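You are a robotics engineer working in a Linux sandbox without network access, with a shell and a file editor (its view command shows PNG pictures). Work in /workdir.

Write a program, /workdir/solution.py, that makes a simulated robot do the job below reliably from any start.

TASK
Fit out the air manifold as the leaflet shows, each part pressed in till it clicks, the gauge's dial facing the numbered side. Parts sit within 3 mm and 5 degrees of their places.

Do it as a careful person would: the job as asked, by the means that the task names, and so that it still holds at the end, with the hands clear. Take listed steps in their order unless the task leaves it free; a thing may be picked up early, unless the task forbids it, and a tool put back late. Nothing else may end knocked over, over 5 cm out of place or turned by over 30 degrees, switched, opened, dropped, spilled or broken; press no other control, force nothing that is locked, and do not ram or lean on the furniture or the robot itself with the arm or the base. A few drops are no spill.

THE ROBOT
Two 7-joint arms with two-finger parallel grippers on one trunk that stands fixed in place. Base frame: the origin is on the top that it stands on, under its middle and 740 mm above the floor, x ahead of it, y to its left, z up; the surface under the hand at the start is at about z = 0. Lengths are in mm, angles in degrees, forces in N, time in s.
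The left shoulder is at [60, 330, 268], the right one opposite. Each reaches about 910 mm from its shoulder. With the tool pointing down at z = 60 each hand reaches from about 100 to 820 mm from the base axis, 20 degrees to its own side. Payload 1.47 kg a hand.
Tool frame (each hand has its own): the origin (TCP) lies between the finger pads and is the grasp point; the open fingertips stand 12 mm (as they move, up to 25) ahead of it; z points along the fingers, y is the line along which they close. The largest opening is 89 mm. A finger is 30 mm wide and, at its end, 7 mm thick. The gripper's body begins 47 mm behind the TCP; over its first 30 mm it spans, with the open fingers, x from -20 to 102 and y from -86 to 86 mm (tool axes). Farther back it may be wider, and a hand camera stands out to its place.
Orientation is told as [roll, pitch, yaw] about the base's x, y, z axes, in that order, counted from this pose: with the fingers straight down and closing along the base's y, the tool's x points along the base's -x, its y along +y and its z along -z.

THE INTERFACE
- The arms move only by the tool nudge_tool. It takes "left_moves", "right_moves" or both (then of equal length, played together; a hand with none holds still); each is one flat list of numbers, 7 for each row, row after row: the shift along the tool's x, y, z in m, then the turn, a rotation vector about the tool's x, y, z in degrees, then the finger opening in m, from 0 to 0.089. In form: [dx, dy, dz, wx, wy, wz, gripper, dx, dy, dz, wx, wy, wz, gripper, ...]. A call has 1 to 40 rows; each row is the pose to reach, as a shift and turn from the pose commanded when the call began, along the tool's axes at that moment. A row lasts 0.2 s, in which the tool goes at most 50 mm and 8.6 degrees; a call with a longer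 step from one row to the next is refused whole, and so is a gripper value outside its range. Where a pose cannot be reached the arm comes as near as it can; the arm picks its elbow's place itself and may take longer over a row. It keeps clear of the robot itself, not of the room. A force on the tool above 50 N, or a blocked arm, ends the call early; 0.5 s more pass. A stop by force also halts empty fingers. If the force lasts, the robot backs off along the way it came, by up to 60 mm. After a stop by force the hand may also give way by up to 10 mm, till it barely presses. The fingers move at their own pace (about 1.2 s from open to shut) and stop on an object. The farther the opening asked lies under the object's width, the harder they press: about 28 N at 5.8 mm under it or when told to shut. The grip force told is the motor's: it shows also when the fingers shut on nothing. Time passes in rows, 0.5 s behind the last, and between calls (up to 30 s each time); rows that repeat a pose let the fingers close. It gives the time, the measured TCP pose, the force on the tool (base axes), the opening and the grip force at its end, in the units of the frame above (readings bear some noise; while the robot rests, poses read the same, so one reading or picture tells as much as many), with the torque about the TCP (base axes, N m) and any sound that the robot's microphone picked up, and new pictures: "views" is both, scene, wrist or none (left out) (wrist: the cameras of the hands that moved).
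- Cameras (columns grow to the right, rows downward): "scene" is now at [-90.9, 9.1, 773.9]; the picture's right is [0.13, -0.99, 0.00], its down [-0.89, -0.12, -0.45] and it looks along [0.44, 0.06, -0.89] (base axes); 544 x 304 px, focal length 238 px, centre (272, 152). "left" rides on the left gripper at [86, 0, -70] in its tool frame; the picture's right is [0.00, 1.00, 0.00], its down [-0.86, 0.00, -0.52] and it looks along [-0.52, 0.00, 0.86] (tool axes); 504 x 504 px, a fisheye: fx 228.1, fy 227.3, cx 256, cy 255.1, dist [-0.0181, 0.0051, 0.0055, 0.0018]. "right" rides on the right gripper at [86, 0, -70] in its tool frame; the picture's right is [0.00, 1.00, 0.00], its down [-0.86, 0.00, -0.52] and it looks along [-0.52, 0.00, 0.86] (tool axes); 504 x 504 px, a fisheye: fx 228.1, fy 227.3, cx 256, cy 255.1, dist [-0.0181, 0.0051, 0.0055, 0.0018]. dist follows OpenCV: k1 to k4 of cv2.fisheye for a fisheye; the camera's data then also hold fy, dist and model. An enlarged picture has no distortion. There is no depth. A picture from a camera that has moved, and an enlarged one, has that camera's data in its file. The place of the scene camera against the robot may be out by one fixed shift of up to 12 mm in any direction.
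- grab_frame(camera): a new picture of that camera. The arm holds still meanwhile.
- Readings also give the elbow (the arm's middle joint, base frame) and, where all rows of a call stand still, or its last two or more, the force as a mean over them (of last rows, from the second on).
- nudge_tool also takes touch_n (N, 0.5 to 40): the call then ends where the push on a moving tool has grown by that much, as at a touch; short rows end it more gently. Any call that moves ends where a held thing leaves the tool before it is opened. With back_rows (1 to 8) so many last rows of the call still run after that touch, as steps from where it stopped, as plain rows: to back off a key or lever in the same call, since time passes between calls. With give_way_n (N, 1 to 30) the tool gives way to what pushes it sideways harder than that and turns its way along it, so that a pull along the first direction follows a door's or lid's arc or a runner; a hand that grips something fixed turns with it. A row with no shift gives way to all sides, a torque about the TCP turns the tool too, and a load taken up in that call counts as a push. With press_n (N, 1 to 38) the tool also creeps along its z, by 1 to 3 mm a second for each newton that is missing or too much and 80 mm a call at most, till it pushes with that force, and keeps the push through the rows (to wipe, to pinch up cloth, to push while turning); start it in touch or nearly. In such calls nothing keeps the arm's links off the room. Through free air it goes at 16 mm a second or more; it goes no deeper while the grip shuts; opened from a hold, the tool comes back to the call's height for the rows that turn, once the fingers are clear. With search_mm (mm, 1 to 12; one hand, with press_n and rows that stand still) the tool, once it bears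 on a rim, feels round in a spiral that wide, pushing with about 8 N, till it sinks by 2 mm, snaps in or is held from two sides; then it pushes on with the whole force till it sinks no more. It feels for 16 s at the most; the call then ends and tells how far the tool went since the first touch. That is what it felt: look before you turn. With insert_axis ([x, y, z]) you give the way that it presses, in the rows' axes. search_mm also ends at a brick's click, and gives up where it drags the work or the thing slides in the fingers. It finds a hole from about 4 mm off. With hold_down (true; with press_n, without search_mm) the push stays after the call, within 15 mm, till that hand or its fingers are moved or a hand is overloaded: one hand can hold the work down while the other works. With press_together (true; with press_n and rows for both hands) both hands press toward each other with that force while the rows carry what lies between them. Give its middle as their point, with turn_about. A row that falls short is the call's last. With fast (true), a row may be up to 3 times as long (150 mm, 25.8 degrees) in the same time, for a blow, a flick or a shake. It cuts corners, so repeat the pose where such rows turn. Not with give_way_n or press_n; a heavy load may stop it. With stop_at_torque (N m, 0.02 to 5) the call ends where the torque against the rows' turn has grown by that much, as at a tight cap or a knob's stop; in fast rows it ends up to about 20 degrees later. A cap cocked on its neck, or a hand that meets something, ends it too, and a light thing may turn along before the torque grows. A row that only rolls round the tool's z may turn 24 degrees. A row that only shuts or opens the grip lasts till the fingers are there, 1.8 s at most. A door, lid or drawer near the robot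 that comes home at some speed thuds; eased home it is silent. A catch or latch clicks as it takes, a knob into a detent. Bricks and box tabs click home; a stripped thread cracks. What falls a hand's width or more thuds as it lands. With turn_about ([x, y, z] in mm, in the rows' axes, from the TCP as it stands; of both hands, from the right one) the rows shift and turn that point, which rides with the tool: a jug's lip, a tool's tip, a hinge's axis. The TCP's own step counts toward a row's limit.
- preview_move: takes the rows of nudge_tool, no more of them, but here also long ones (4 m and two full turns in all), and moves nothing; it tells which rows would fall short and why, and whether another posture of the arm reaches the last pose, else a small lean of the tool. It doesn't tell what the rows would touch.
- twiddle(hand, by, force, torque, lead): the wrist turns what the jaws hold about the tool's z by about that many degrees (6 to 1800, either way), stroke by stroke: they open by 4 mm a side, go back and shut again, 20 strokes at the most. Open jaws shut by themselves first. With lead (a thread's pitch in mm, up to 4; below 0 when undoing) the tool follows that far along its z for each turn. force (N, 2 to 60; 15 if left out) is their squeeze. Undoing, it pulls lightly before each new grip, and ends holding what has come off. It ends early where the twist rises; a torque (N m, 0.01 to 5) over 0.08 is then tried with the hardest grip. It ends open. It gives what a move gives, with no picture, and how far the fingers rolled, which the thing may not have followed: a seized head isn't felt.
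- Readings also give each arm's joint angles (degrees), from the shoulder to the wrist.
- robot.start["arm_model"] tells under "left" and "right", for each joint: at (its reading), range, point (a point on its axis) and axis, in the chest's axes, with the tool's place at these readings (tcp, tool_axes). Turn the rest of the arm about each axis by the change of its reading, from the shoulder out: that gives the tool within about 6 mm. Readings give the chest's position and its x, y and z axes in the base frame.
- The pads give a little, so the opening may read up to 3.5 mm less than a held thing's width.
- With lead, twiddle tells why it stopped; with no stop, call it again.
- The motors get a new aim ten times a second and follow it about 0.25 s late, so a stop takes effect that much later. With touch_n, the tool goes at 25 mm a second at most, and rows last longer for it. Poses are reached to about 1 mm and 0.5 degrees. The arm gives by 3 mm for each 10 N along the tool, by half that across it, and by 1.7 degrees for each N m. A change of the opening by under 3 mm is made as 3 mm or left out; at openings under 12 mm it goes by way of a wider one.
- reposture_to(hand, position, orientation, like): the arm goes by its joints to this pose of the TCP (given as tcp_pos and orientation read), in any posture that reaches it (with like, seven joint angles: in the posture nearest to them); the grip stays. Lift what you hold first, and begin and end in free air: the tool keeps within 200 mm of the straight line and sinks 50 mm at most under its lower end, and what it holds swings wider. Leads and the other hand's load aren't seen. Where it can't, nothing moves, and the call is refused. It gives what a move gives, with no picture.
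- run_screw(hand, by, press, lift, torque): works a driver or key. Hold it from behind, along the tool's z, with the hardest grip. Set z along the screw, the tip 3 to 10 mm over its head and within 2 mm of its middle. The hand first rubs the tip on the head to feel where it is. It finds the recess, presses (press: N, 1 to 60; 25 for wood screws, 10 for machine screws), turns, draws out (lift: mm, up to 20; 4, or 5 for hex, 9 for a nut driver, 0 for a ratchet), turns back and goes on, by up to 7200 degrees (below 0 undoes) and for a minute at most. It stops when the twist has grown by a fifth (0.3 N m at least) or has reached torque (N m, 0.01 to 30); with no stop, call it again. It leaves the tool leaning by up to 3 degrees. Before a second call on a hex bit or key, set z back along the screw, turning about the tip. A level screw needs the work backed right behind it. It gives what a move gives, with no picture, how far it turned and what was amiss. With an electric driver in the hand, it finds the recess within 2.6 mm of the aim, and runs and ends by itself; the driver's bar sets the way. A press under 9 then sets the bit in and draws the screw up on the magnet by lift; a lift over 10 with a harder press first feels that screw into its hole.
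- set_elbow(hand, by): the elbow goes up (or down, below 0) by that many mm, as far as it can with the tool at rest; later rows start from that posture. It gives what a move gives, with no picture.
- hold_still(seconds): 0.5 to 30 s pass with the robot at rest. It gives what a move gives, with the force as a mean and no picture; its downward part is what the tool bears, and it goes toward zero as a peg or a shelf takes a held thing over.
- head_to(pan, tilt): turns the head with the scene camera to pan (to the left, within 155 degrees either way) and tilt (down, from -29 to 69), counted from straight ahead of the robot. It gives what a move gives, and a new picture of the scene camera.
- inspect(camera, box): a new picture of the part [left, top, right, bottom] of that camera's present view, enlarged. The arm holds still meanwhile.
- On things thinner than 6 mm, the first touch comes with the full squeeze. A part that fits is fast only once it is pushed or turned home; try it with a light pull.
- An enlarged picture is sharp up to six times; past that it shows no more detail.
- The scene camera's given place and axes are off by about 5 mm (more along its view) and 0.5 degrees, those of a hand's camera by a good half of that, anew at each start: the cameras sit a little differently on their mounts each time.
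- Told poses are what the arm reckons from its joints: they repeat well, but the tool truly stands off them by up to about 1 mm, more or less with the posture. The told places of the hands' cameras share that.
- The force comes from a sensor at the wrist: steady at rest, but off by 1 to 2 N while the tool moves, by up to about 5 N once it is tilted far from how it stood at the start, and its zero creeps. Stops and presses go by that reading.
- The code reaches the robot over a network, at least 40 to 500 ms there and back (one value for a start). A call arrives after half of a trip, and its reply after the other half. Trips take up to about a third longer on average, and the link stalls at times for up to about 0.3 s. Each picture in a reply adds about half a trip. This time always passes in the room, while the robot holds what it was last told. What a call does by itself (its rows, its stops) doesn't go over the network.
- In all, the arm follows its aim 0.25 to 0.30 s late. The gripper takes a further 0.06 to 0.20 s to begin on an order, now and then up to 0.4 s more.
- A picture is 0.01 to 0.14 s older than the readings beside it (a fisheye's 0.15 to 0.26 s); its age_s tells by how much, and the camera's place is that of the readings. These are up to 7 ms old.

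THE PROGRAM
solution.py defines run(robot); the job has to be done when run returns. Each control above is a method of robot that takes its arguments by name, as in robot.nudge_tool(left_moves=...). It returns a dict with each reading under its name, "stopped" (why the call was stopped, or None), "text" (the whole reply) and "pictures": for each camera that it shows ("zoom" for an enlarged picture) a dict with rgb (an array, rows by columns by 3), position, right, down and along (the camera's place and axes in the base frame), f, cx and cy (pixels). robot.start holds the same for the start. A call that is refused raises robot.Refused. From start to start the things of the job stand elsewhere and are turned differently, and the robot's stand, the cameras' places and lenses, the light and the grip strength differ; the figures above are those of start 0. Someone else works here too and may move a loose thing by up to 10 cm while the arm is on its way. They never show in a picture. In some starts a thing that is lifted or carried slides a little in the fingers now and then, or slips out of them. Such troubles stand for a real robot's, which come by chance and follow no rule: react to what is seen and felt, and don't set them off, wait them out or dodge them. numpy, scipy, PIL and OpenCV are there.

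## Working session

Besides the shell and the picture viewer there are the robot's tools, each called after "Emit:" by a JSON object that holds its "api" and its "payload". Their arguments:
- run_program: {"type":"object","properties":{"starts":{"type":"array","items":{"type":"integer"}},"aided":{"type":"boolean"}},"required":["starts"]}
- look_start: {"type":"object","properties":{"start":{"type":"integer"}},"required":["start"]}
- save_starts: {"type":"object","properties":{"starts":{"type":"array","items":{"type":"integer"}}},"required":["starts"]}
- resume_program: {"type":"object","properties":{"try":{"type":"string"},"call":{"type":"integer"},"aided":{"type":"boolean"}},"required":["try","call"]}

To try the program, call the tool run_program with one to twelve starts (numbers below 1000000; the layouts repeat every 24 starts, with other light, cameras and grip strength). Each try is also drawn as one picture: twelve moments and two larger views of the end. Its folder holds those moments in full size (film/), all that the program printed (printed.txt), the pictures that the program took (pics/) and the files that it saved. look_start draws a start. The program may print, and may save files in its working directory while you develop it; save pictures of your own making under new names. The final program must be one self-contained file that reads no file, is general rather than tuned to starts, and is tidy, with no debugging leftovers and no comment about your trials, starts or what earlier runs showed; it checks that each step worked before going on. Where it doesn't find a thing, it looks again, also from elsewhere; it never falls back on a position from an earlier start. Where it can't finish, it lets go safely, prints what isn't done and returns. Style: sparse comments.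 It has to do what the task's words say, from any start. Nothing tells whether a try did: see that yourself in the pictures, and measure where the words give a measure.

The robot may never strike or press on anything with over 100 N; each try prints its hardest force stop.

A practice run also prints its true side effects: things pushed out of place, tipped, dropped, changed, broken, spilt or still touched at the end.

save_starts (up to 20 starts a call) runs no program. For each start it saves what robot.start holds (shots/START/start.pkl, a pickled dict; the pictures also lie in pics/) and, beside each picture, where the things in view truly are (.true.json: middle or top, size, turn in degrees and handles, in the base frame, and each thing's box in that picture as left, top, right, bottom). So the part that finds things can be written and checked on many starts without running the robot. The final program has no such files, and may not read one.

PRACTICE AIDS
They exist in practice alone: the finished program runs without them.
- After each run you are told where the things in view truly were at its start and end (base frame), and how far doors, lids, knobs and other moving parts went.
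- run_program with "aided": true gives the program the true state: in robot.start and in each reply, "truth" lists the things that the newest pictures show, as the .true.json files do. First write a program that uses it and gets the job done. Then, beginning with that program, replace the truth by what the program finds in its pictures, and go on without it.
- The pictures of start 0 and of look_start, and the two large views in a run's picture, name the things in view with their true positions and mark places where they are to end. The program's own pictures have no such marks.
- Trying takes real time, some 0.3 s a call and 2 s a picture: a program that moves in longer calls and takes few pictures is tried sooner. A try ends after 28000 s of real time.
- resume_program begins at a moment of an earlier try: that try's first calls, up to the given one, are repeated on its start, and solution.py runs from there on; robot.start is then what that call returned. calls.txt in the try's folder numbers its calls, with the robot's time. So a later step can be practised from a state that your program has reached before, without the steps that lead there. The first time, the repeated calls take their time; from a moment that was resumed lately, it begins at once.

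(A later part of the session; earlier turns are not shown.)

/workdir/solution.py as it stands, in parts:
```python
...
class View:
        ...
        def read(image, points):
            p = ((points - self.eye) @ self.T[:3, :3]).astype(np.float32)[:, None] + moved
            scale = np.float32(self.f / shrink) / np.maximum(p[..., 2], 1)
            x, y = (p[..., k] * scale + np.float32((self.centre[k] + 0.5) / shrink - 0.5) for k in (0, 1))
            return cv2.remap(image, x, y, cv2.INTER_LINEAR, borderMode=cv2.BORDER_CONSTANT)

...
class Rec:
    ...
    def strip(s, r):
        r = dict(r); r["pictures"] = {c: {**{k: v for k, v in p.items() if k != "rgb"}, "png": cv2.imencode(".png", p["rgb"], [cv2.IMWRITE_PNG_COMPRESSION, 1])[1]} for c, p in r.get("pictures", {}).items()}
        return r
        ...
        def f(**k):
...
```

```bash
cd /workdir; sed -n 1,330p src/f_job.py
```

```text
# ---------------------------------------------------------------- the job

def lifted(hand, T, opening=None):
    """The pose from which the hand comes straight to this one: from above, or at a slant beside the robot's body."""
    room, rises = hand.room, np.arange(0, 140, 7.0)[:, None]
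    spheres = carried(T[None], hand.tool_spheres(opening, 2))
    body = room.trunk + room.keep_out
    away = unit(min((T[:3, 3] * (1, 1, 0) - (*foot[:2], 0) for foot in (np.zeros(2), hand.arm.shoulder,
                                                                         hand.partner.arm.shoulder)), key=norm))
    closing = unit(T[:3, 1] * (1, 1, 0))
    away -= 0.75 * closing * (away @ closing)
    for slant in (0, 0.25, 0.5, 0.8, 1.1):
        path = spheres + np.c_[rises * (EZ + slant * away), 0 * rises][:, None]
        gaps = box_gap(path, body)
        if (gaps > np.minimum(gaps[0] - 1 + rises[:, 0] / 3, 14)).all():
            break
    free = box_gap(path[3:], [box for box in room.boxes() if box not in body]) > 18
    return shifted(T, path[3 + free.argmax() if free.any() else -1, 0, :3] - spheres[0, 0, :3])


def viewpoints(room, point, distance, leans, tilts=(15, 0, 31)):
    """Tool poses, with costs, that put the camera at this distance from a point, above it or leaning aside."""
    poses, costs = [], []
    for lean, towards in [(lean, towards) for lean in leans for towards in range(0, 360, 60 if lean else 360)]:
        aside = turn(heading(towards) * lean)
        eye = point + distance * aside[:, 2]
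        if box_gap(chain(10, 25, eye, point + 30 * EZ)[None], room.trunk)[0] > 0:
            for yaw in range(0, 360, 60 if lean else 30):
                for tilt in tilts[:1] if lean else tilts:
                    R = aside @ tool_down(yaw, tilt)
                    poses.append(pose(eye - R @ CAMERA[:3, 3], R))
                    costs.append(lean / 3 + abs(tilt - tilts[0]) / 12)
    return np.array(poses).reshape(-1, 4, 4), np.array(costs)


class Job:
    def __init__(self, robot):
        self.robot, self.room = robot, Room()
        self.hands = [Hand(robot, name, self.room) for name in HANDS]
        self.hands[0].partner, self.hands[1].partner = self.hands[::-1]
        arms = [hand.arm for hand in self.hands]
        self.room.trunk, self.room.keep_out = trunk_boxes(arms), keep_out_boxes(arms)
        self.busy = None
        self.placed = False  # whether the present part stands in its port, yet to be pressed
        self.block_checked = False
        self.reaches = {}
        self.rounds = 0

    def use(self, hand):
        hand.partner.park()
        self.busy = hand

    def visit(self, point, poses, costs, hands=None):
        """Brings one of the hands to one of the poses."""
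        nearest = sorted(self.hands, key=lambda h: norm((h.arm.shoulder - point)[:2]) - 100 * (h is self.busy))
        for hand in hands or nearest:
            clear = box_gap(carried(poses, hand.tool_spheres()), self.room.boxes()) > 15 if len(poses) else []
            if np.isfinite(hand.prospect(poses[clear][:, None], costs[clear])):
                with excused():
                    self.use(hand)
                    hand.go(poses[clear][:, None], costs[clear])
                    return hand
        raise Trouble("no hand can look at that place")

    # Getting to know the room

    def bound_sides(self, work, free):
        """Takes the room to be free for so many mm on each side of the work, and where the arms began."""
        self.room.walls = [slab(pose((0, hand.side * (max(hand.span, hand.side * work + free) + 500), 0)), 2000, 500, 0, 2000)
                           for hand in self.hands]
        for hand in self.hands:
            hand.choose_rests()

    def prepare(self):
        first = View(self.robot.start["pictures"]["scene"])
        self.bound_sides(first.on_level(first.centre, 0)[1], 750)
        self.find_block(self.calibrate)
        self.bound_sides(self.room.middle, 850)
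        self.measure_cards()
        self.survey()

    def wide_views(self):
        """Yields views of the whole table: the head's first, then the hands' from high up."""
        for pan, tilt in ((0, 62), (25, 55), (-25, 55)):
            for hand in self.hands:
                hand.park()
            view = View(hand.call("head_to", pan=pan, tilt=tilt)["pictures"]["scene"])
            if pan:
                hand.call("head_to", pan=0, tilt=62)
            yield view
        for place in np.array([(300, y, 0.0) for y in (150, 450, -150)]):
            with excused():
                hand = self.visit(place, *viewpoints(self.room, place, 440, (0, 15), (15,)))
                yield hand.mask(hand.look(place, 300))

    def find_block(self, measure):
        for view in self.wide_views():
            for _, rough in block_places(view)[:2]:
                with excused():
                    return measure(rough)
        raise Trouble("the manifold block is nowhere to be seen")

    def calibrate(self, rough):
        """Each hand turns about its own axis over the block, which shows how its camera sits."""
        sightings, top = [], apply(rough, BLOCK_TOP * EZ)
        for hand in sorted(self.hands, key=lambda h: -norm(h.arm.shoulder - top)):
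            ways, costs = [], []
            for lean in (0, 20, 35):
                aside = turn(np.cross(EZ, unit((hand.arm.shoulder - top) * (1, 1, 0))) * lean)
                for first in range(0, 360, 45):
                    sweep = [(200, yaw) for yaw in range(0, 181, 30)] + [(170, 180), (140, 180)]
                    sweep += [(110, yaw) for yaw in range(180, -1, -30)]
                    ways.append([pose(top + far * aside[:, 2], aside @ tool_down(first + yaw)) for far, yaw in sweep])
                    costs.append(lean / 10)
            self.use(hand)
            tints = []
            for T in ways[hand.go(ways, costs)][::3]:
                hand.slide(T)
                view = hand.mask(hand.look(top, 115))
                seen, score = fit_block(view, rough, 12 if sightings else 35)
                log("calib", hand.name, round(score, 2))  #DEV
                if score > 0.45 and (not sightings or seen[:3, 0] @ rough[:3, 0] > 0):
                    sightings.append((hand.name, hand.T, view, seen))
                    rough = flat(seen)
                elif not sightings:
                    raise Trouble("that is not the block")
                tints.append(view.tint)
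            hand.tint = np.median(tints, 0)
        corrections, self.room.block, miss = calibrate(sightings)
        log("calib rms", miss, self.room.block[:3, 3], yaw_of(self.room.block[:3, 0]))  #DEV
        for hand in self.hands:
            hand.correction = corrections.get(hand.name, hand.correction)
        self.room.middle = self.room.block[1, 3]

    def measure_block(self, rough):
        top = apply(rough, BLOCK_TOP * EZ)
        self.room.block = rough
        hand = self.visit(top, *viewpoints(self.room, top, 300, (0, 15), (15,)))
        view = hand.mask(hand.look(top, 125))
        seen, score = max((fit_block(view, rough @ pose(R=turn(EZ * flip)), 30, self.room.block_bodies())
                           for flip in (0, 180)), key=lambda f: f[1])
        log("block again", seen[:3, 3], yaw_of(seen[:3, 0]), round(score, 2))  #DEV
        if score < 0.45:
            raise Trouble("that is not the block")
        self.room.block = flat(seen)

    def measure_cards(self):
        """Measures the leaflets behind the work from pairs of pictures, so that the hands can go near them."""
        points = []
        for y in self.room.middle + np.array([330, 0, -330]):
            target = np.array([480, y, 0])
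            turns = [turn(EY * -20) @ tool_down(yaw, 15) for yaw in (135, 225, 45, -45, 160, 200, 20, -20)]
            poses = np.array([pose(target - R @ (CAMERA[:3, 3] + 490 * SIGHT), R) for R in turns])
            hand = self.visit(target, poses, np.array([0, 0, 0, 0, 4, 4, 4, 4]))
            views = [hand.mask(hand.look(target, 380))]
            hand.slide(hand.aim @ pose((0, 55 * np.sign(-hand.aim[0, 1]), 0)))
            views.append(hand.mask(hand.look(target, 380)))
            points.append(stereo(*views))
        cards = standing_cards(np.vstack(points))
        log("cards", [(b.T[:3, 3].round(), b.half[0].round()) for b in cards])  #DEV
        if cards:
            self.room.cards = cards + [slab(pose((1115, 0, 0)), 500, 2000, 0, 280)]
            self.room.cards += unmeasured_cards(self.room.middle + 2520) + unmeasured_cards(self.room.middle - 2520)

    def survey(self, wanted=None, near=None):
        """Looks over the table from above, from other places each time, till a wanted part newly shows."""
        if self.rounds > 45:
            raise Trouble("the table has been searched often enough")
        room, offset = self.room, ((0, 0), (-60, 110), (45, -110))[self.rounds % 3]
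        self.rounds += 1
        places = [np.array([x + offset[0], room.middle + y + offset[1], 0.0])
                  for x, y in ((390, 240), (140, 240), (140, 0), (390, 0), (390, -240), (140, -240))]
        if near is not None:
            places = [near * (1, 1, 0)] + sorted(places, key=lambda p: norm(p - near))
        for place in places:
            try:
                hand = self.visit(place, *viewpoints(room, place, 420, (0, 15), (15,)))
            except Trouble:
                continue
            view = hand.mask(hand.look(place, 185))
            found = [part for kind in ([wanted] if wanted else KINDS)
                     for part in room.find(view, kind, place, 210, 2.0, FALLEN if wanted else RESTING)]
            known = [part.middle() for part in room.loose if part.score > part.kind.sure]
            room.loose = distinct(room.loose + found)
            room.note_clutter(view, place, 170)
            if not wanted:
                room.first_views.append(view)
            elif any(part.score > part.kind.sure + 0.05 + 0.08 * room.misses(part) and all(norm(part.middle() - p) > 20 for p in known)
                     for part in found):
                break
        if not wanted:
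            room.first_parts = [part.middle() for part in room.loose if part.score > part.kind.sure]
        log("survey", [(p.kind.name[:5], *p.middle()[:2].round(), round(p.score, 2)) for p in room.loose if p.score > 0.3 and wanted in (None, p.kind)])  #DEV

    # Picking up

    def inserts(self, hand, number):
        """Whether the hand reaches a port from straight above."""
        port = self.room.port(number, 130)
        key = (hand.name, *np.round(port[:2, 3] / 15))
        if key not in self.reaches:
            ways = [[pose(port[:3, 3] + z * EZ, axes(-EZ, side * port[:3, 0])) for z in (40, -65)] for side in (1, -1)]
            self.reaches[key] = hand.prospect(ways, [0, 0]) < 14
        return self.reaches[key]

    def grasp_ways(self, hand, part, number, seen):
        useful = {"head": self.inserts(hand, number), "stem": self.inserts(hand.partner, number), "move": False}
        grasps = [g._replace(cost=g.cost + (0 if useful[g.use] else 14), use=g.use if useful[g.use] else "move")
                  for g in free_grasps(part, self.room, seen)]
        grasps = sorted(grasps, key=lambda g: g.cost)
        grasps = grasps[:50] + grasps[50::max(1, len(grasps) // 60)]
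        return grasps, [[lifted(hand, g.T, g.opening), g.T] for g in grasps]

    def grasp_cost(self, hand, part, number, seen):
        grasps, ways = self.grasp_ways(hand, part, number, seen)
        return hand.prospect(ways, [g.cost for g in grasps]) + 8 * part.balked.count(hand.name)

    def examine(self, hand, part):
        """Looks closely at a part; returns the view, and the part as it now lies."""
        room, place = self.room, part.middle()
        poses, costs = viewpoints(room, place, 225, (25, 35) if room.misses(part) % 2 else (0, 12, 24))
        if part.kind is GAUGE and abs(part.T[2, 1]) < 0.5:
            poses, costs = viewpoints(room, place, 225, (38,))
            costs += 30 * (1 - np.abs(unit((apply(poses, CAMERA[:3, 3][None])[:, 0] - place)[:, :2]) @ part.T[:2, 1]))
        hand = self.visit(place, poses, costs, [hand, hand.partner])
        view = hand.look(place, 58)
        room.loose.remove(part)
        rivals = [kind for kind in (LARGE, SMALL) if part.kind in (LARGE, SMALL)] or [part.kind]
        found = []
        for half, effort in ((30, RESTING), (55, FALLEN), (30, LEANING)):
            found += [p for kind in rivals for p in room.find(view, kind, place, half, 1.2, effort)]
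            found = distinct(found)
            log("examine", part.kind.name, [(p.kind.name[:5], p.middle(), round(p.coarse, 2), round(p.fine, 2), round(angle(p.T[:3, 2], EZ))) for p in found[:2]], true(part.kind, found[0].middle() if found else place))  #DEV
            if any(p.kind is part.kind and p.score > p.kind.sure + 0.06 for p in found):
                break
        found = [p for p in found if p.score > p.kind.sure - 0.03]
        mine = [p for p in found if p.kind is part.kind]
        room.loose = distinct([p for p in room.loose if all(norm(p.middle() - f.middle()) > 10 for f in found)] + found)
        if not mine or mine[0] not in room.loose:
            room.note_clutter(view, place, 55)
            room.missed.append(part)
            text = f"the {part.kind.name} is not where it was seen"
            raise Lost(text, place) if part.score > part.kind.sure else Trouble(text)
        if abs(mine[0].T[2, 2]) > 0.75:
            mine[0].T = close_fit([view], part.kind, [mine[0].T], (1, 1, 0.1, 1, 1, 1)).T
        mine[0].spoiled, mine[0].balked, mine[0].doubts = part.spoiled, part.balked, part.doubts
        room.note_clutter(view, place, 55, mine[0])
        return view, mine[0]

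    def pick(self, part, number):
        """Picks a part up with the hand and hold that best suit its port."""
        hand = min(self.hands, key=lambda h: self.grasp_cost(h, part, number, False) - 2 * (h is self.busy))
        above, part = self.examine(hand, part)
        if part.kind is GAUGE and abs(unit(above.eye - part.middle()) @ part.T[:3, 1]) < 0.35:
            above, part = self.examine(hand, part)  # seen edge on, its dial might face either way
        part.T = straightened(part)
        costs = {h: self.grasp_cost(h, part, number, True) - 4 * (h is self.busy) for h in self.hands}
        hand = min(costs, key=costs.get)
        if not np.isfinite(costs[hand]):
            part.score *= 0.8
            raise Trouble(f"no hand can take the {part.kind.name} where it lies")
        views = [above] * (hand is self.busy)
        self.use(hand)
        grasps, ways = self.grasp_ways(hand, part, number, True)
        hand.grip(grasps[0].opening)
        part.balked.append(hand.name)
        index = hand.go(ways, [g.cost for g in grasps])
        part.balked.pop()
        grasp, before = grasps[index], part.T
        log("grasp", hand.name, grasp.use, round(grasp.cost, 1), grasp.opening, costs[hand].round(1))  #DEV

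        hand.grip(grasp.opening)
        view = hand.mask(hand.look(part.middle(), part.kind.length / 2 + 12))
        ray = unit(above.eye - part.middle())
        offsets = np.vstack([grid(2.4, 2.4, 1.2) + z * ray for z in np.arange(-6, 19, 1.2)])
        tries = [T for _, T in search(view, part.kind.bodies, [part.T], offsets, 1.2, 3)]
        again = close_fit(views + [view], part.kind, tries + [part.T], (2, 2, 2, 4, 4, 4))
        if again.lowest() < 0.5:
            again = fit(views + [view], part.kind, [shifted(again.T, -again.lowest() * ray)], (2, 2, 0.1, 1, 1, 2))
        log("second", again.middle(), again.middle() - part.middle(), round(again.score, 2), round(angle(again.T[:3, 2], EZ), 1), true(part.kind, again.middle()))  #DEV
        across = axes(again.middle() - view.eye, view.T[:3, 0]).T[:2]
        again.T, score = refine([view], part.kind.bodies, again.T, np.hstack([0.5 * across, 0 * across]), 0.8)
        log("   third", round(score, 2), true(part.kind, again.middle()))  #DEV
        if score < 0.33 - 0.06 * part.doubts:
            part.doubts += 1
            raise Trouble(f"the {part.kind.name} has moved")
        part.T = straightened(again)
        turned = turn_vector(part.T[:3, :3] @ before[:3, :3].T)
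        moved = part.middle() - apply(before, part.kind.middle)
        target = nudged(grasp.T, np.r_[moved, turned if grasp.use == "head" else turned * EZ], apply(before, part.kind.middle))
        tips = apply(target, finger_spheres(grasp.width)[:, :3])[:, 2].min()
        target = shifted(target, EZ * max(0, 2.3 - tips))

        part.spoiled.append(target)
        clear = max(8, apply(part.T, part.kind.skin)[:, 2].max() + 8 - tips, 30 - tips)
        out = (ways[index][0] - grasp.T)[:3, 3]
        hand.slide(shifted(target, out * clear / out[2]))
        short = hand.feel(target, 5)
        log("   down", short, hand.T[:3, 3] - target[:3, 3], hand.force)  #DEV
        if short > 2.5:
            raise Trouble(f"the fingers met something beside the {part.kind.name}")
        hand.take(part.kind, part.T, grasp.width)
        hand.load.use, hand.load.taken = grasp.use, hand.T[:3, :3]
        self.room.loose.remove(part)
        hand.withdraw(lifted(hand, hand.aim))

    def look_in_hand(self, hand):
        """Finds how the part sits between the fingers now; returns the view, told in the tool frame."""
        part = hand.load
        view = hand.look(apply(hand.T, part.middle()), part.kind.length / 2 + 14, hand.T)
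        offsets = np.vstack([grid(12, 12, 1.2)[:, (0, 2, 1)] + aside * EY for aside in (-1.2, 0, 1.2)])
        part.T = held_pose(view, part, hand.width, offsets, lambda T: T, 1.2, hand.T[2, :3])
        log("   ", true(part.kind, apply(hand.T, part.middle())))  #DEV
        return view

    # Changing the hold

    def hand_over(self, giver):
        """The other hand takes the part by its head, along its axis."""
        taker, kind = giver.partner, giver.load.kind
        self.look_in_hand(giver)
        stations = [(np.array([x, y, z], float), turn(EZ * azimuth) @ np.array([0, taker.side * np.cos(a), np.sin(a)]))
                    for x in (280, 360) for y in (-90, 0, 90) for z in (150, 220) for azimuth in (-25, 0, 25)
                    for a in np.radians((0, 25, 50))]
        ways, costs, chosen = [], [], []
        for point, axis in stations:
            R = swing(giver.load.T[:3, 2], axis)
            for roll in range(0, 360, 30):
```

```bash
cd /workdir; sed -n 331,660p src/f_job.py
```

```text
                T = pose(R=turn(axis * roll) @ R)
                T = shifted(T, point - apply(T, giver.load.middle()))
                if T[2, 2] < 0.1 and T[0, 2] > -0.45 and T[1, 2] * giver.side < 0.2:
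                    ways.append([T])
                    costs.append((point[2] - 150) / 40 + 2 * T[2, 2])
        ways, costs = np.array(ways), np.array(costs)
        clear = giver.tool_gap(ways[:, 0]) > 18
        ways, costs = ways[clear], costs[clear]
        best = {}
        for plan in giver.postures(ways, costs, seeds=3):
            best.setdefault(plan.way, plan)
        for way in list(best)[:40]:
            offers, risks = self.offers(taker, giver, ways[way, 0])
            plans = taker.postures(offers, risks, best[way].q, seeds=3)
            if plans:
                chosen.append((best[way].cost + plans[0].cost, way))
        if not chosen:
            raise Trouble("the hands cannot meet")
        first = [way for _, way in sorted(chosen)[:3]]
        giver.go(ways[first], np.arange(len(first)) * 3)
        self.look_in_hand(giver)
        taker.grip(kind.width + 14)
        offers, risks = self.offers(taker, giver, giver.T)
        ready, target = offers[taker.go(offers, risks)]
        log("meet", giver.T[:3, 3], giver.T[:3, 2], target[:3, 2], sorted(chosen)[0])  #DEV

        planned = giver.T @ giver.load.T
        view = taker.look(apply(planned, kind.middle), kind.length / 2 + 14)
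        across = axes(apply(planned, kind.middle) - view.eye, view.T[:3, 0]).T
        tries = [planned] + [T for _, T in search(view, kind.bodies, [planned], grid(3, 3, 0.6) @ across, 0.8, 2)]
        freedom = np.hstack([across * np.array([[1.5], [1.5], [0.2]]), np.zeros((3, 3))])
        T, score = max((refine([view], kind.bodies, T, freedom, 0.8) for T in tries), key=lambda f: f[1])
        log("taker", (T - planned)[:3, 3] @ taker.T[:3, :3], round(score, 2), true(kind, apply(T, kind.middle)))  #DEV
        T = T if score > 0.4 else planned
        target = T @ inverse(planned) @ target
        taker.slide(target @ pose((0, 0, kind.hold - kind.length - 6)))
        short = taker.feel(target, 4)
        log("   in", short, taker.T[:3, 3] - target[:3, 3], taker.force)  #DEV
        if short > 4:
            raise Trouble("the hands touched before the part was between the fingers")
        taker.take(kind, T, kind.width)
        taker.load.use, taker.refuge = "head", None
        giver.let_go(6)
        giver.withdraw(giver.aim @ pose((0, 0, -60)))

    def offers(self, taker, giver, T):
        """The taker's ways to the part's head while the giver's tool is at this pose."""
        kind, held = giver.load.kind, T @ giver.load.T
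        across = held[:3, 0] if kind is GAUGE else T[:3, 1]
        opening = kind.width + 14
        ways, risks = [], []
        for roll in (0, 180) if kind is GAUGE else (0, 90, 180, 270):
            R = axes(-held[:3, 2], across) @ turn(EZ * roll)
            target = pose(apply(held, EZ * kind.hold) - tip_depth(kind.width) * R[:, 2], R)
            way = np.array([target @ pose((0, 0, kind.hold - kind.length - 30)), target])
            spheres = carried(way, taker.tool_spheres(opening))
            gap = min(sphere_gap(spheres, carried(T[None], PALM)).min(), box_gap(spheres, self.room.boxes()).min(),
                      sphere_gap(spheres[:, :len(PALM)], carried(T[None], finger_spheres(giver.width + 13))).min())
            if gap > 8:
                ways.append(way)
                risks.append(max(0, 30 - gap) / 3 + 3 * (roll % 180 > 0))
        return ways, risks

    def bare_spots(self, hand):
        """Yields, spot by spot, ways to set the held part down as it was taken up, and their costs."""
        room, kind = self.room, hand.load.kind
        held = hand.load.taken @ hand.load.T[:3, :3]

        def upward(rest):
            return rest[2, :3] if kind is GAUGE else unit(held[2] * (1, 1, 0)) * norm(rest[2, :2]) + rest[2, 2] * EZ

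        rest = max(kind.rests[:-1] + kind.upsets + [pose()], key=lambda T: upward(T) @ held[2])
        level = swing(held @ upward(rest), EZ) @ held
        level = pose(apply(rest, kind.middle)[2] * EZ - level @ kind.middle, level)
        spots = grid(190, 420, 12) + (270, room.middle / 2, 0)
        turns = np.array([pose(R=turn(EZ * yaw)) @ level for yaw in range(0, 360, 30)])
        outline = apply(turns, np.linspace(0, kind.length, 5)[:, None] * EZ)
        space = room.elbow_room(spots[:, None, None] + outline).min(2) - kind.solids[-1][0]
        costs = np.maximum(0, 28 - space) + (norm(spots - (280, 0, 0)) / 40)[:, None] + np.where(space < 10, np.inf, 0)
        for _ in range(14):
            index = costs.min(1).argmin()
            options = np.flatnonzero(costs[index] < min(costs[index].min() + 6, np.inf))
            tools = shifted(pose(), spots[index]) @ turns[options] @ inverse(hand.load.T)
            good = box_gap(carried(tools, hand.tool_spheres()), room.things()) > 8 if len(tools) else []
            ways, own = [[lifted(hand, T), T] for T in tools[good]], costs[index, options[good]]
            costs[norm(spots - spots[index]) < 40] = np.inf
            if hand.prospect(ways, own - own.min(initial=99)) < 14:
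                yield ways, own

    def put_down(self, hand, number=None):
        """Sets the held part on a bare spot, if it can where it is easy to take up in the way that its port needs."""
        self.use(hand)
        self.look_in_hand(hand)
        load, chosen = hand.load, None
        for ways, costs in self.bare_spots(hand):
            there, hand.load = Part(load.kind, ways[0][1] @ load.T), None
            handy = not number or min(self.grasp_cost(h, there, number, False) for h in self.hands) < 14
            hand.load = load
            if handy or not chosen:
                chosen = ways, costs
            if handy:
                break
        if not chosen:
            raise Trouble(f"there is no bare spot for the {load.kind.name}")
        low = chosen[0][hand.go(*chosen)][1]
        hand.slide(shifted(low, 22 * EZ))
        short = hand.feel(shifted(low, -4 * EZ), 3)
        log("put", load.kind.name, low[:3, 3], round(short - 4, 1))  #DEV
        if short > 12:
            self.room.mark_clutter(apply(hand.T, load.middle()), 30)
            raise Trouble(f"the spot for the {load.kind.name} is not bare")
        self.room.loose.append(Part(load.kind, hand.T @ load.T))
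        hand.let_go()
        hand.withdraw(lifted(hand, hand.aim))

    # Fitting

    def look_at_port(self, hand, number):
        """Finds the block again from where the hand is; False if it is not where it was."""
        room = self.room
        view = hand.mask(hand.look(room.port(number, BLOCK_TOP + 8)[:3, 3], 52))
        if hand.load:
            view.usable[view.outline(apply(hand.T @ hand.load.T, hand.load.kind.skin))] = 0
        bodies, centre = room.block_bodies(), np.array([PORTS[number - 1], 0, BLOCK_TOP])
        tries = [room.block] + [T for _, T in search(view, bodies, [room.block], grid(6, 6, 1.2), 1.2, 2)]
        T, score = max((refine([view], bodies, T, np.diag([2, 2, 1, 0.2, 0.2, 0.5]), 1.5, centre) for T in tries),
                       key=lambda f: f[1])
        log("port", number, apply(T, centre) - apply(room.block, centre), round(yaw_of(T[:3, 0]) - yaw_of(room.block[:3, 0]), 2), round(score, 2))  #DEV
        if score > 0.3:
            room.block = shifted(flat(T), (apply(T, centre) - apply(flat(T), centre)) * (1, 1, 0))
        return score > 0.3

    def insertion(self, hand, number, height, yaw):
        """The tool's pose that stands the held part in a port, the fingers turned by `yaw` from across the block."""
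        port = self.room.port(number, height)
        if hand.load.kind is GAUGE:
            return port @ inverse(hand.load.T)
        R = swing(hand.load.T[:3, 2], -EZ)
        return port @ pose(R=turn(EZ * yaw) @ DOWN @ R) @ pose(-hand.load.T[:3, 3])

    def feel_rim(self, hand, number, yaw, view):
        """Touches the port's rim with the part's foot: one picture alone leaves its distance in doubt."""
        part, kind = hand.load, hand.load.kind
        rim = self.insertion(hand, number, kind.mouth, yaw) @ pose((0, 5, 0))
        hand.slide(shifted(rim, 14 * EZ))
        short = hand.feel(shifted(rim, -9 * EZ), 3, 3.0)
        log("   rim", round(short - 9, 1))  #DEV
        if short < 1:
            raise Trouble(f"the {kind.name} is not held as it seemed")
        touched, up = hand.T, hand.T[2, :3]
        hand.move(shifted(touched, 6 * EZ))

        def resting(T, way=up):
            return shifted(T, way / (way @ up) * (kind.mouth - apply(touched @ T, kind.skin)[:, 2].min()))

        part.T = resting(part.T, view.eye - part.middle())
        part.T = held_pose(view, part, hand.width, grid(14, 1.8, 0.6) @ axes(up, EX).T, resting, 0.1, up)

    def insert(self, hand, number):
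        """Sets the held part into its port, deep enough to stand by itself."""
        kind = hand.load.kind
        self.use(hand)
        yaws = [0] if kind is GAUGE else [flip + turned for turned in (0, 15, -15, 30, -30) for flip in (0, 180)]
        lows = [self.insertion(hand, number, kind.seat + 3, yaw) for yaw in yaws]
        ways = [[lifted(hand, T), T] for T in lows]
        yaw = yaws[hand.go(ways, [abs((yaw + 90) % 180 - 90) / 8 for yaw in yaws])]
        for _ in range(3):
            if not self.look_at_port(hand, number) and not self.block_checked:
                raise Moved("the block is not where it was")
            self.block_checked = False
            view = self.look_in_hand(hand)
            if angle(hand.load.T[:3, 2], -EZ) > 22 or abs(hand.load.middle()[0]) > 14:
                raise Trouble(f"the {kind.name} has slid too far in the fingers")
            self.feel_rim(hand, number, yaw, view)
            mouth = self.insertion(hand, number, kind.mouth, yaw)
            fingertips = apply(mouth, finger_spheres(hand.width)[:, :3])[:, 2].min()
            depth = min(kind.mouth - kind.seat - 2.5, fingertips - kind.mouth - 1)
            if depth < 3:
                raise Trouble(f"the {kind.name} sits too deep in the fingers")
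            hand.slide(shifted(mouth, 6 * EZ))
            hand.feel(shifted(mouth, 2 * EZ), 4, 2)
            short = hand.feel(shifted(mouth, -depth * EZ), 8, 2)
            log("   insert", round(depth - short, 1), "of", round(depth, 1), (hand.T - mouth)[:3, 3] @ mouth[:3, :3])  #DEV
            if short > min(1.5, depth / 4):
                hand.seek(9, 3.5)
                log("   sought", (hand.T - mouth)[:3, 3] @ mouth[:3, :3])  #DEV
            if mouth[2, 3] - hand.T[2, 3] > 0.72 * depth:
                self.placed = True
                if kind is GAUGE:
                    hand.clicked = False
                    hand.press(32)
                hand.let_go(3)
                return hand.slide(shifted(hand.T, EZ * (kind.length - kind.hold + 12)))
            hand.slide(shifted(hand.T, (mouth[2, 3] - hand.T[2, 3] + 8) * EZ))
            hand.withdraw()
        raise Trouble(f"the {kind.name} does not go into port {number}")

    def press_home(self, hand, kind, number):
        """Presses a part that stands in its port with the shut fingertips, till it clicks."""
        top = self.room.port(number, kind.seat + kind.length)[:3, 3]
        home = pose(top + EZ * tip_depth(0), axes(-EZ, hand.T[:3, 0]))
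        hand.grip(0)
        for force, slack in ((35, 0), (38, 0.7), (38, 0.7)):
            hand.slide(shifted(home, EZ * np.clip(hand.T[2, 3] - home[2, 3] - 3, 8, 30)))
            proud = hand.feel(shifted(home, -4 * EZ), 4) - 4
            log("   top", hand.T[:3, 3] - home[:3, 3], hand.force, hand.clicked)  #DEV
            if proud < -3:
                self.placed = False
                raise Lost(f"the {kind.name} is not in port {number}", top)
            if not (kind is GAUGE and hand.clicked and proud < 1.2):
                proud = hand.press(force if proud < 5 else 12) - home[2, 3]
            log("HOME", kind.name, number, hand.clicked, round(proud, 1), hand.T[:2, 3] - home[:2, 3])  #DEV
            seated = proud < slack + (1.5 if hand.clicked else 0.5)
            if seated:
                self.placed = False
                self.room.fitted.append((kind, number))
            hand.move(shifted(hand.T, 10 * EZ))
            if seated:
                return hand.withdraw(lifted(hand, hand.aim))
        self.take_out(hand, kind, number, proud)

    def take_out(self, hand, kind, number, proud):
        """Lifts a part that will not go home out of its port again."""
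        T = self.room.port(number, kind.seat + proud)
        across = T[:3, 0] * np.sign(T[:3, 0] @ hand.T[:3, 0])
        target = pose(apply(T, EZ * (kind.hold + tip_depth(kind.width))), axes(-EZ, across))
        hand.grip(kind.width + 12)
        hand.slide(shifted(target, EZ * (kind.length - kind.hold + 8)))
        hand.feel(target, 4)
        hand.take(kind, T, kind.width)
        hand.load.use, self.placed = "head", False
        hand.withdraw(lifted(hand, hand.aim))

    def candidate(self, kind):
        for doubt in (0, 0, 0.1, 0.1, 0.2):
            parts = [part for part in self.room.loose if part.kind is kind]
            scores = [part.score - 0.08 * self.room.misses(part) for part in parts]
            if parts and max(scores) > max(0.2, kind.sure - doubt):
                return parts[int(np.argmax(scores))]
            self.survey(kind)
        raise Trouble(f"no {kind.name} is to be found")

    def advance(self, kind, number):
        """Takes the part one stage nearer to its port."""
        hand = next((hand for hand in self.hands if hand.load), None)
        if self.placed:
            self.press_home(self.busy, kind, number)
        elif hand is None:
            self.pick(self.candidate(kind), number)
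        elif hand.load.use == "move":
            self.put_down(hand, number)
        elif hand.load.use == "stem":
            self.hand_over(hand)
        else:
            hand.clicked = False
            self.insert(hand, number)

    def back_off(self):
        for hand in self.hands:
            if not hand.load and hand.refuge is not None and norm(hand.refuge[:3, 3] - hand.T[:3, 3]) > 3:
                hand.let_go(3)
            hand.withdraw()

    def fit(self, kind, number):
        trouble = None
        for _ in range(20):
            try:
                if trouble:
                    self.recover(trouble, kind)
                    trouble = None
                if (kind, number) in self.room.fitted:
                    return
                self.advance(kind, number)
            except FAILURES as raised:
                trouble = raised
                log("TROUBLE", trouble, "" if isinstance(trouble, Trouble) else traceback.format_exc())  #DEV
        raise trouble or Trouble(f"no hold on the {kind.name} would do")

    def recover(self, trouble, kind):
        self.back_off()
        if isinstance(trouble, Moved):
            self.find_block(self.measure_block)
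            self.block_checked = True
        elif isinstance(trouble, Lost):
            self.survey(kind, trouble.place)
        else:
            for hand in self.hands:
                if hand.load:
                    hand.load.use = "move"

    def finish(self):
        """Sets down whatever is still held, and moves both hands clear."""
        for hand in self.hands:
            for _ in range(3):
                with suppress(*FAILURES):
                    self.back_off()
                    if hand.load:
                        self.put_down(hand)
                    hand.park()
                    break


def run(robot):
    job = Job(robot)
    robot.job = job  #DEV
    try:
        job.prepare()
        for kind, number in STEPS:
            if STEPS.index((kind, number)) not in ORDER: continue  #DEV
            log("==", kind.name, number, round(time.time() - BEGUN), robot.last["time"], robot.n)  #DEV
            LIMIT[0] = time.time() + 1100  #DEV
            job.fit(kind, number)
    except FAILURES as trouble:
        log(traceback.format_exc())  #DEV
        print(f"Stopped: {trouble}.")
    job.finish()
    for kind, number in STEPS:
        if (kind, number) not in job.room.fitted:
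            print(f"Not done: the {kind.name} in port {number}.")
```

```bash
cd /workdir; python3 -m pyflakes --version; python3 -m pycodestyle --version; python3 -m pylint --version; python3 --version
cat > dev/final.py <<'EOF'
import glob, re, ast, builtins, symtable
text = "".join(open(f).read() for f in sorted(glob.glob('/workdir/src/*.py')))
text = "".join(l for l in text.splitlines(True) if not l.rstrip().endswith('#DEV'))
text = text.rstrip() + "\n"
open('/workdir/solution.py', 'w').write(text)
tree = ast.parse(text)
top = symtable.symtable(text, 's', 'exec')
defined = {s.get_name() for s in top.get_symbols() if s.is_assigned() or s.is_imported() or s.is_namespace()}
used = set()
def walk(t):
    for s in t.get_symbols():
        if s.is_global() and s.is_referenced():
            used.add(s.get_name())
            if s.get_name() not in defined and not hasattr(builtins, s.get_name()):
                print('UNDEFINED', s.get_name(), t.get_name())
        if t.get_type() == 'function' and s.is_local() and not s.is_referenced() and s.get_name() not in ('_', '.0'):
            def free_in(c):
                return any(x.get_name() == s.get_name() and x.is_free() for x in c.get_symbols()) or any(free_in(k) for k in c.get_children())
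            if not any(free_in(c) for c in t.get_children()):
                print('unused local', s.get_name(), t.get_name(), t.get_lineno())
    for c in t.get_children(): walk(c)
walk(top)
print('unused globals', defined - used)
attrs = {}
for n in ast.walk(tree):
    if isinstance(n, ast.Attribute): attrs.setdefault(n.attr, set()).add(type(n.ctx).__name__)
print('stored only', [a for a, c in attrs.items() if c == {'Store'}])
meths = [f.name for c in ast.walk(tree) if isinstance(c, ast.ClassDef) for f in c.body if isinstance(f, ast.FunctionDef)]
print('unused methods', [m for m in meths if m not in attrs and m != '__init__'])
for i, l in enumerate(text.splitlines(), 1):
    if len(l) > 120: print('long', i, len(l), l.strip()[:60])
print('blank runs', re.findall(r'\n{4,}', text).__len__(), 'lines', text.count('\n'))
EOF
python3 dev/final.py
```

```text
Python 3.13.15
unused local F link_spheres 294
unused local across __init__ 375
unused local offset __init__ 375
unused local line __init__ 375
unused local eye edges 391
unused local T features 398
unused local rays features 398
unused local hue maps 596
unused local count sharp_edges 628
unused local lines nearest_edges 667
unused local forward nearest_edges 667
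unused local aside nearest_edges 667
unused local P misses 706
unused local view search 722
unused local bodies search 722
unused local T search 722
unused local image genexpr 752
unused local views fit 759
unused local freedom fit 759
unused local top close_fit 765
unused local kind leanings 776
unused local tile spot 783
unused local firm held_pose 820
unused local loose held_pose 820
unused local near fit_block 875
unused local T fit_block 875
unused local corrections misses 894
unused local block misses 894
unused local but things 986
unused local radius note_clutter 1023
unused local shoulder side_grasps 1096
unused local work bound_sides 1548
unused local free bound_sides 1548
unused local aside calibrate 1584
unused local first calibrate 1584
unused local miss calibrate 1584
unused local offset survey 1642
unused local side inserts 1673
unused local useful grasp_ways 1682
unused local half examine 1694
unused local effort examine 1694
unused local self look_in_hand 1778
unused local ready hand_over 1788
unused globals {'run'}
stored only []
unused methods []
long 551 122 self.T = correction @ pose(picture["position"], np.column_st
long 1028 124 edges[view.outline((apply(but.T, skin)[:, None] + 2.5 * head
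long 1034 126 self.clutter[tuple(cells[:, :2].astype(int).T)] = cv2.dilate
long 1115 121 for tilt, lean, aside in ((0, 0, 0), (12, 0, 0), (-12, 0, 0)
long 1139 123 for x in np.linspace(-14, 14, 11) for y in np.linspace(-1, 1
long 1145 121 risk += 25 * np.exp(-(norm(poses[:, :3, 3] - T[:3, 3]) / 5) 
long 1461 121 pixels = unit(p[:, :2]) * np.radians(angle(p, EZ))[:, None] 
long 1550 126 self.room.walls = [slab(pose((0, hand.side * (max(hand.span,
long 1665 135 elif any(part.score > part.kind.sure + 0.05 + 0.08 * room.mi
long 1762 127 target = nudged(grasp.T, np.r_[moved, turned if grasp.use ==
blank runs 1 lines 2101
python3.13: No module named pyflakes
python3.13: No module named pycodestyle
python3.13: No module named pylint
```

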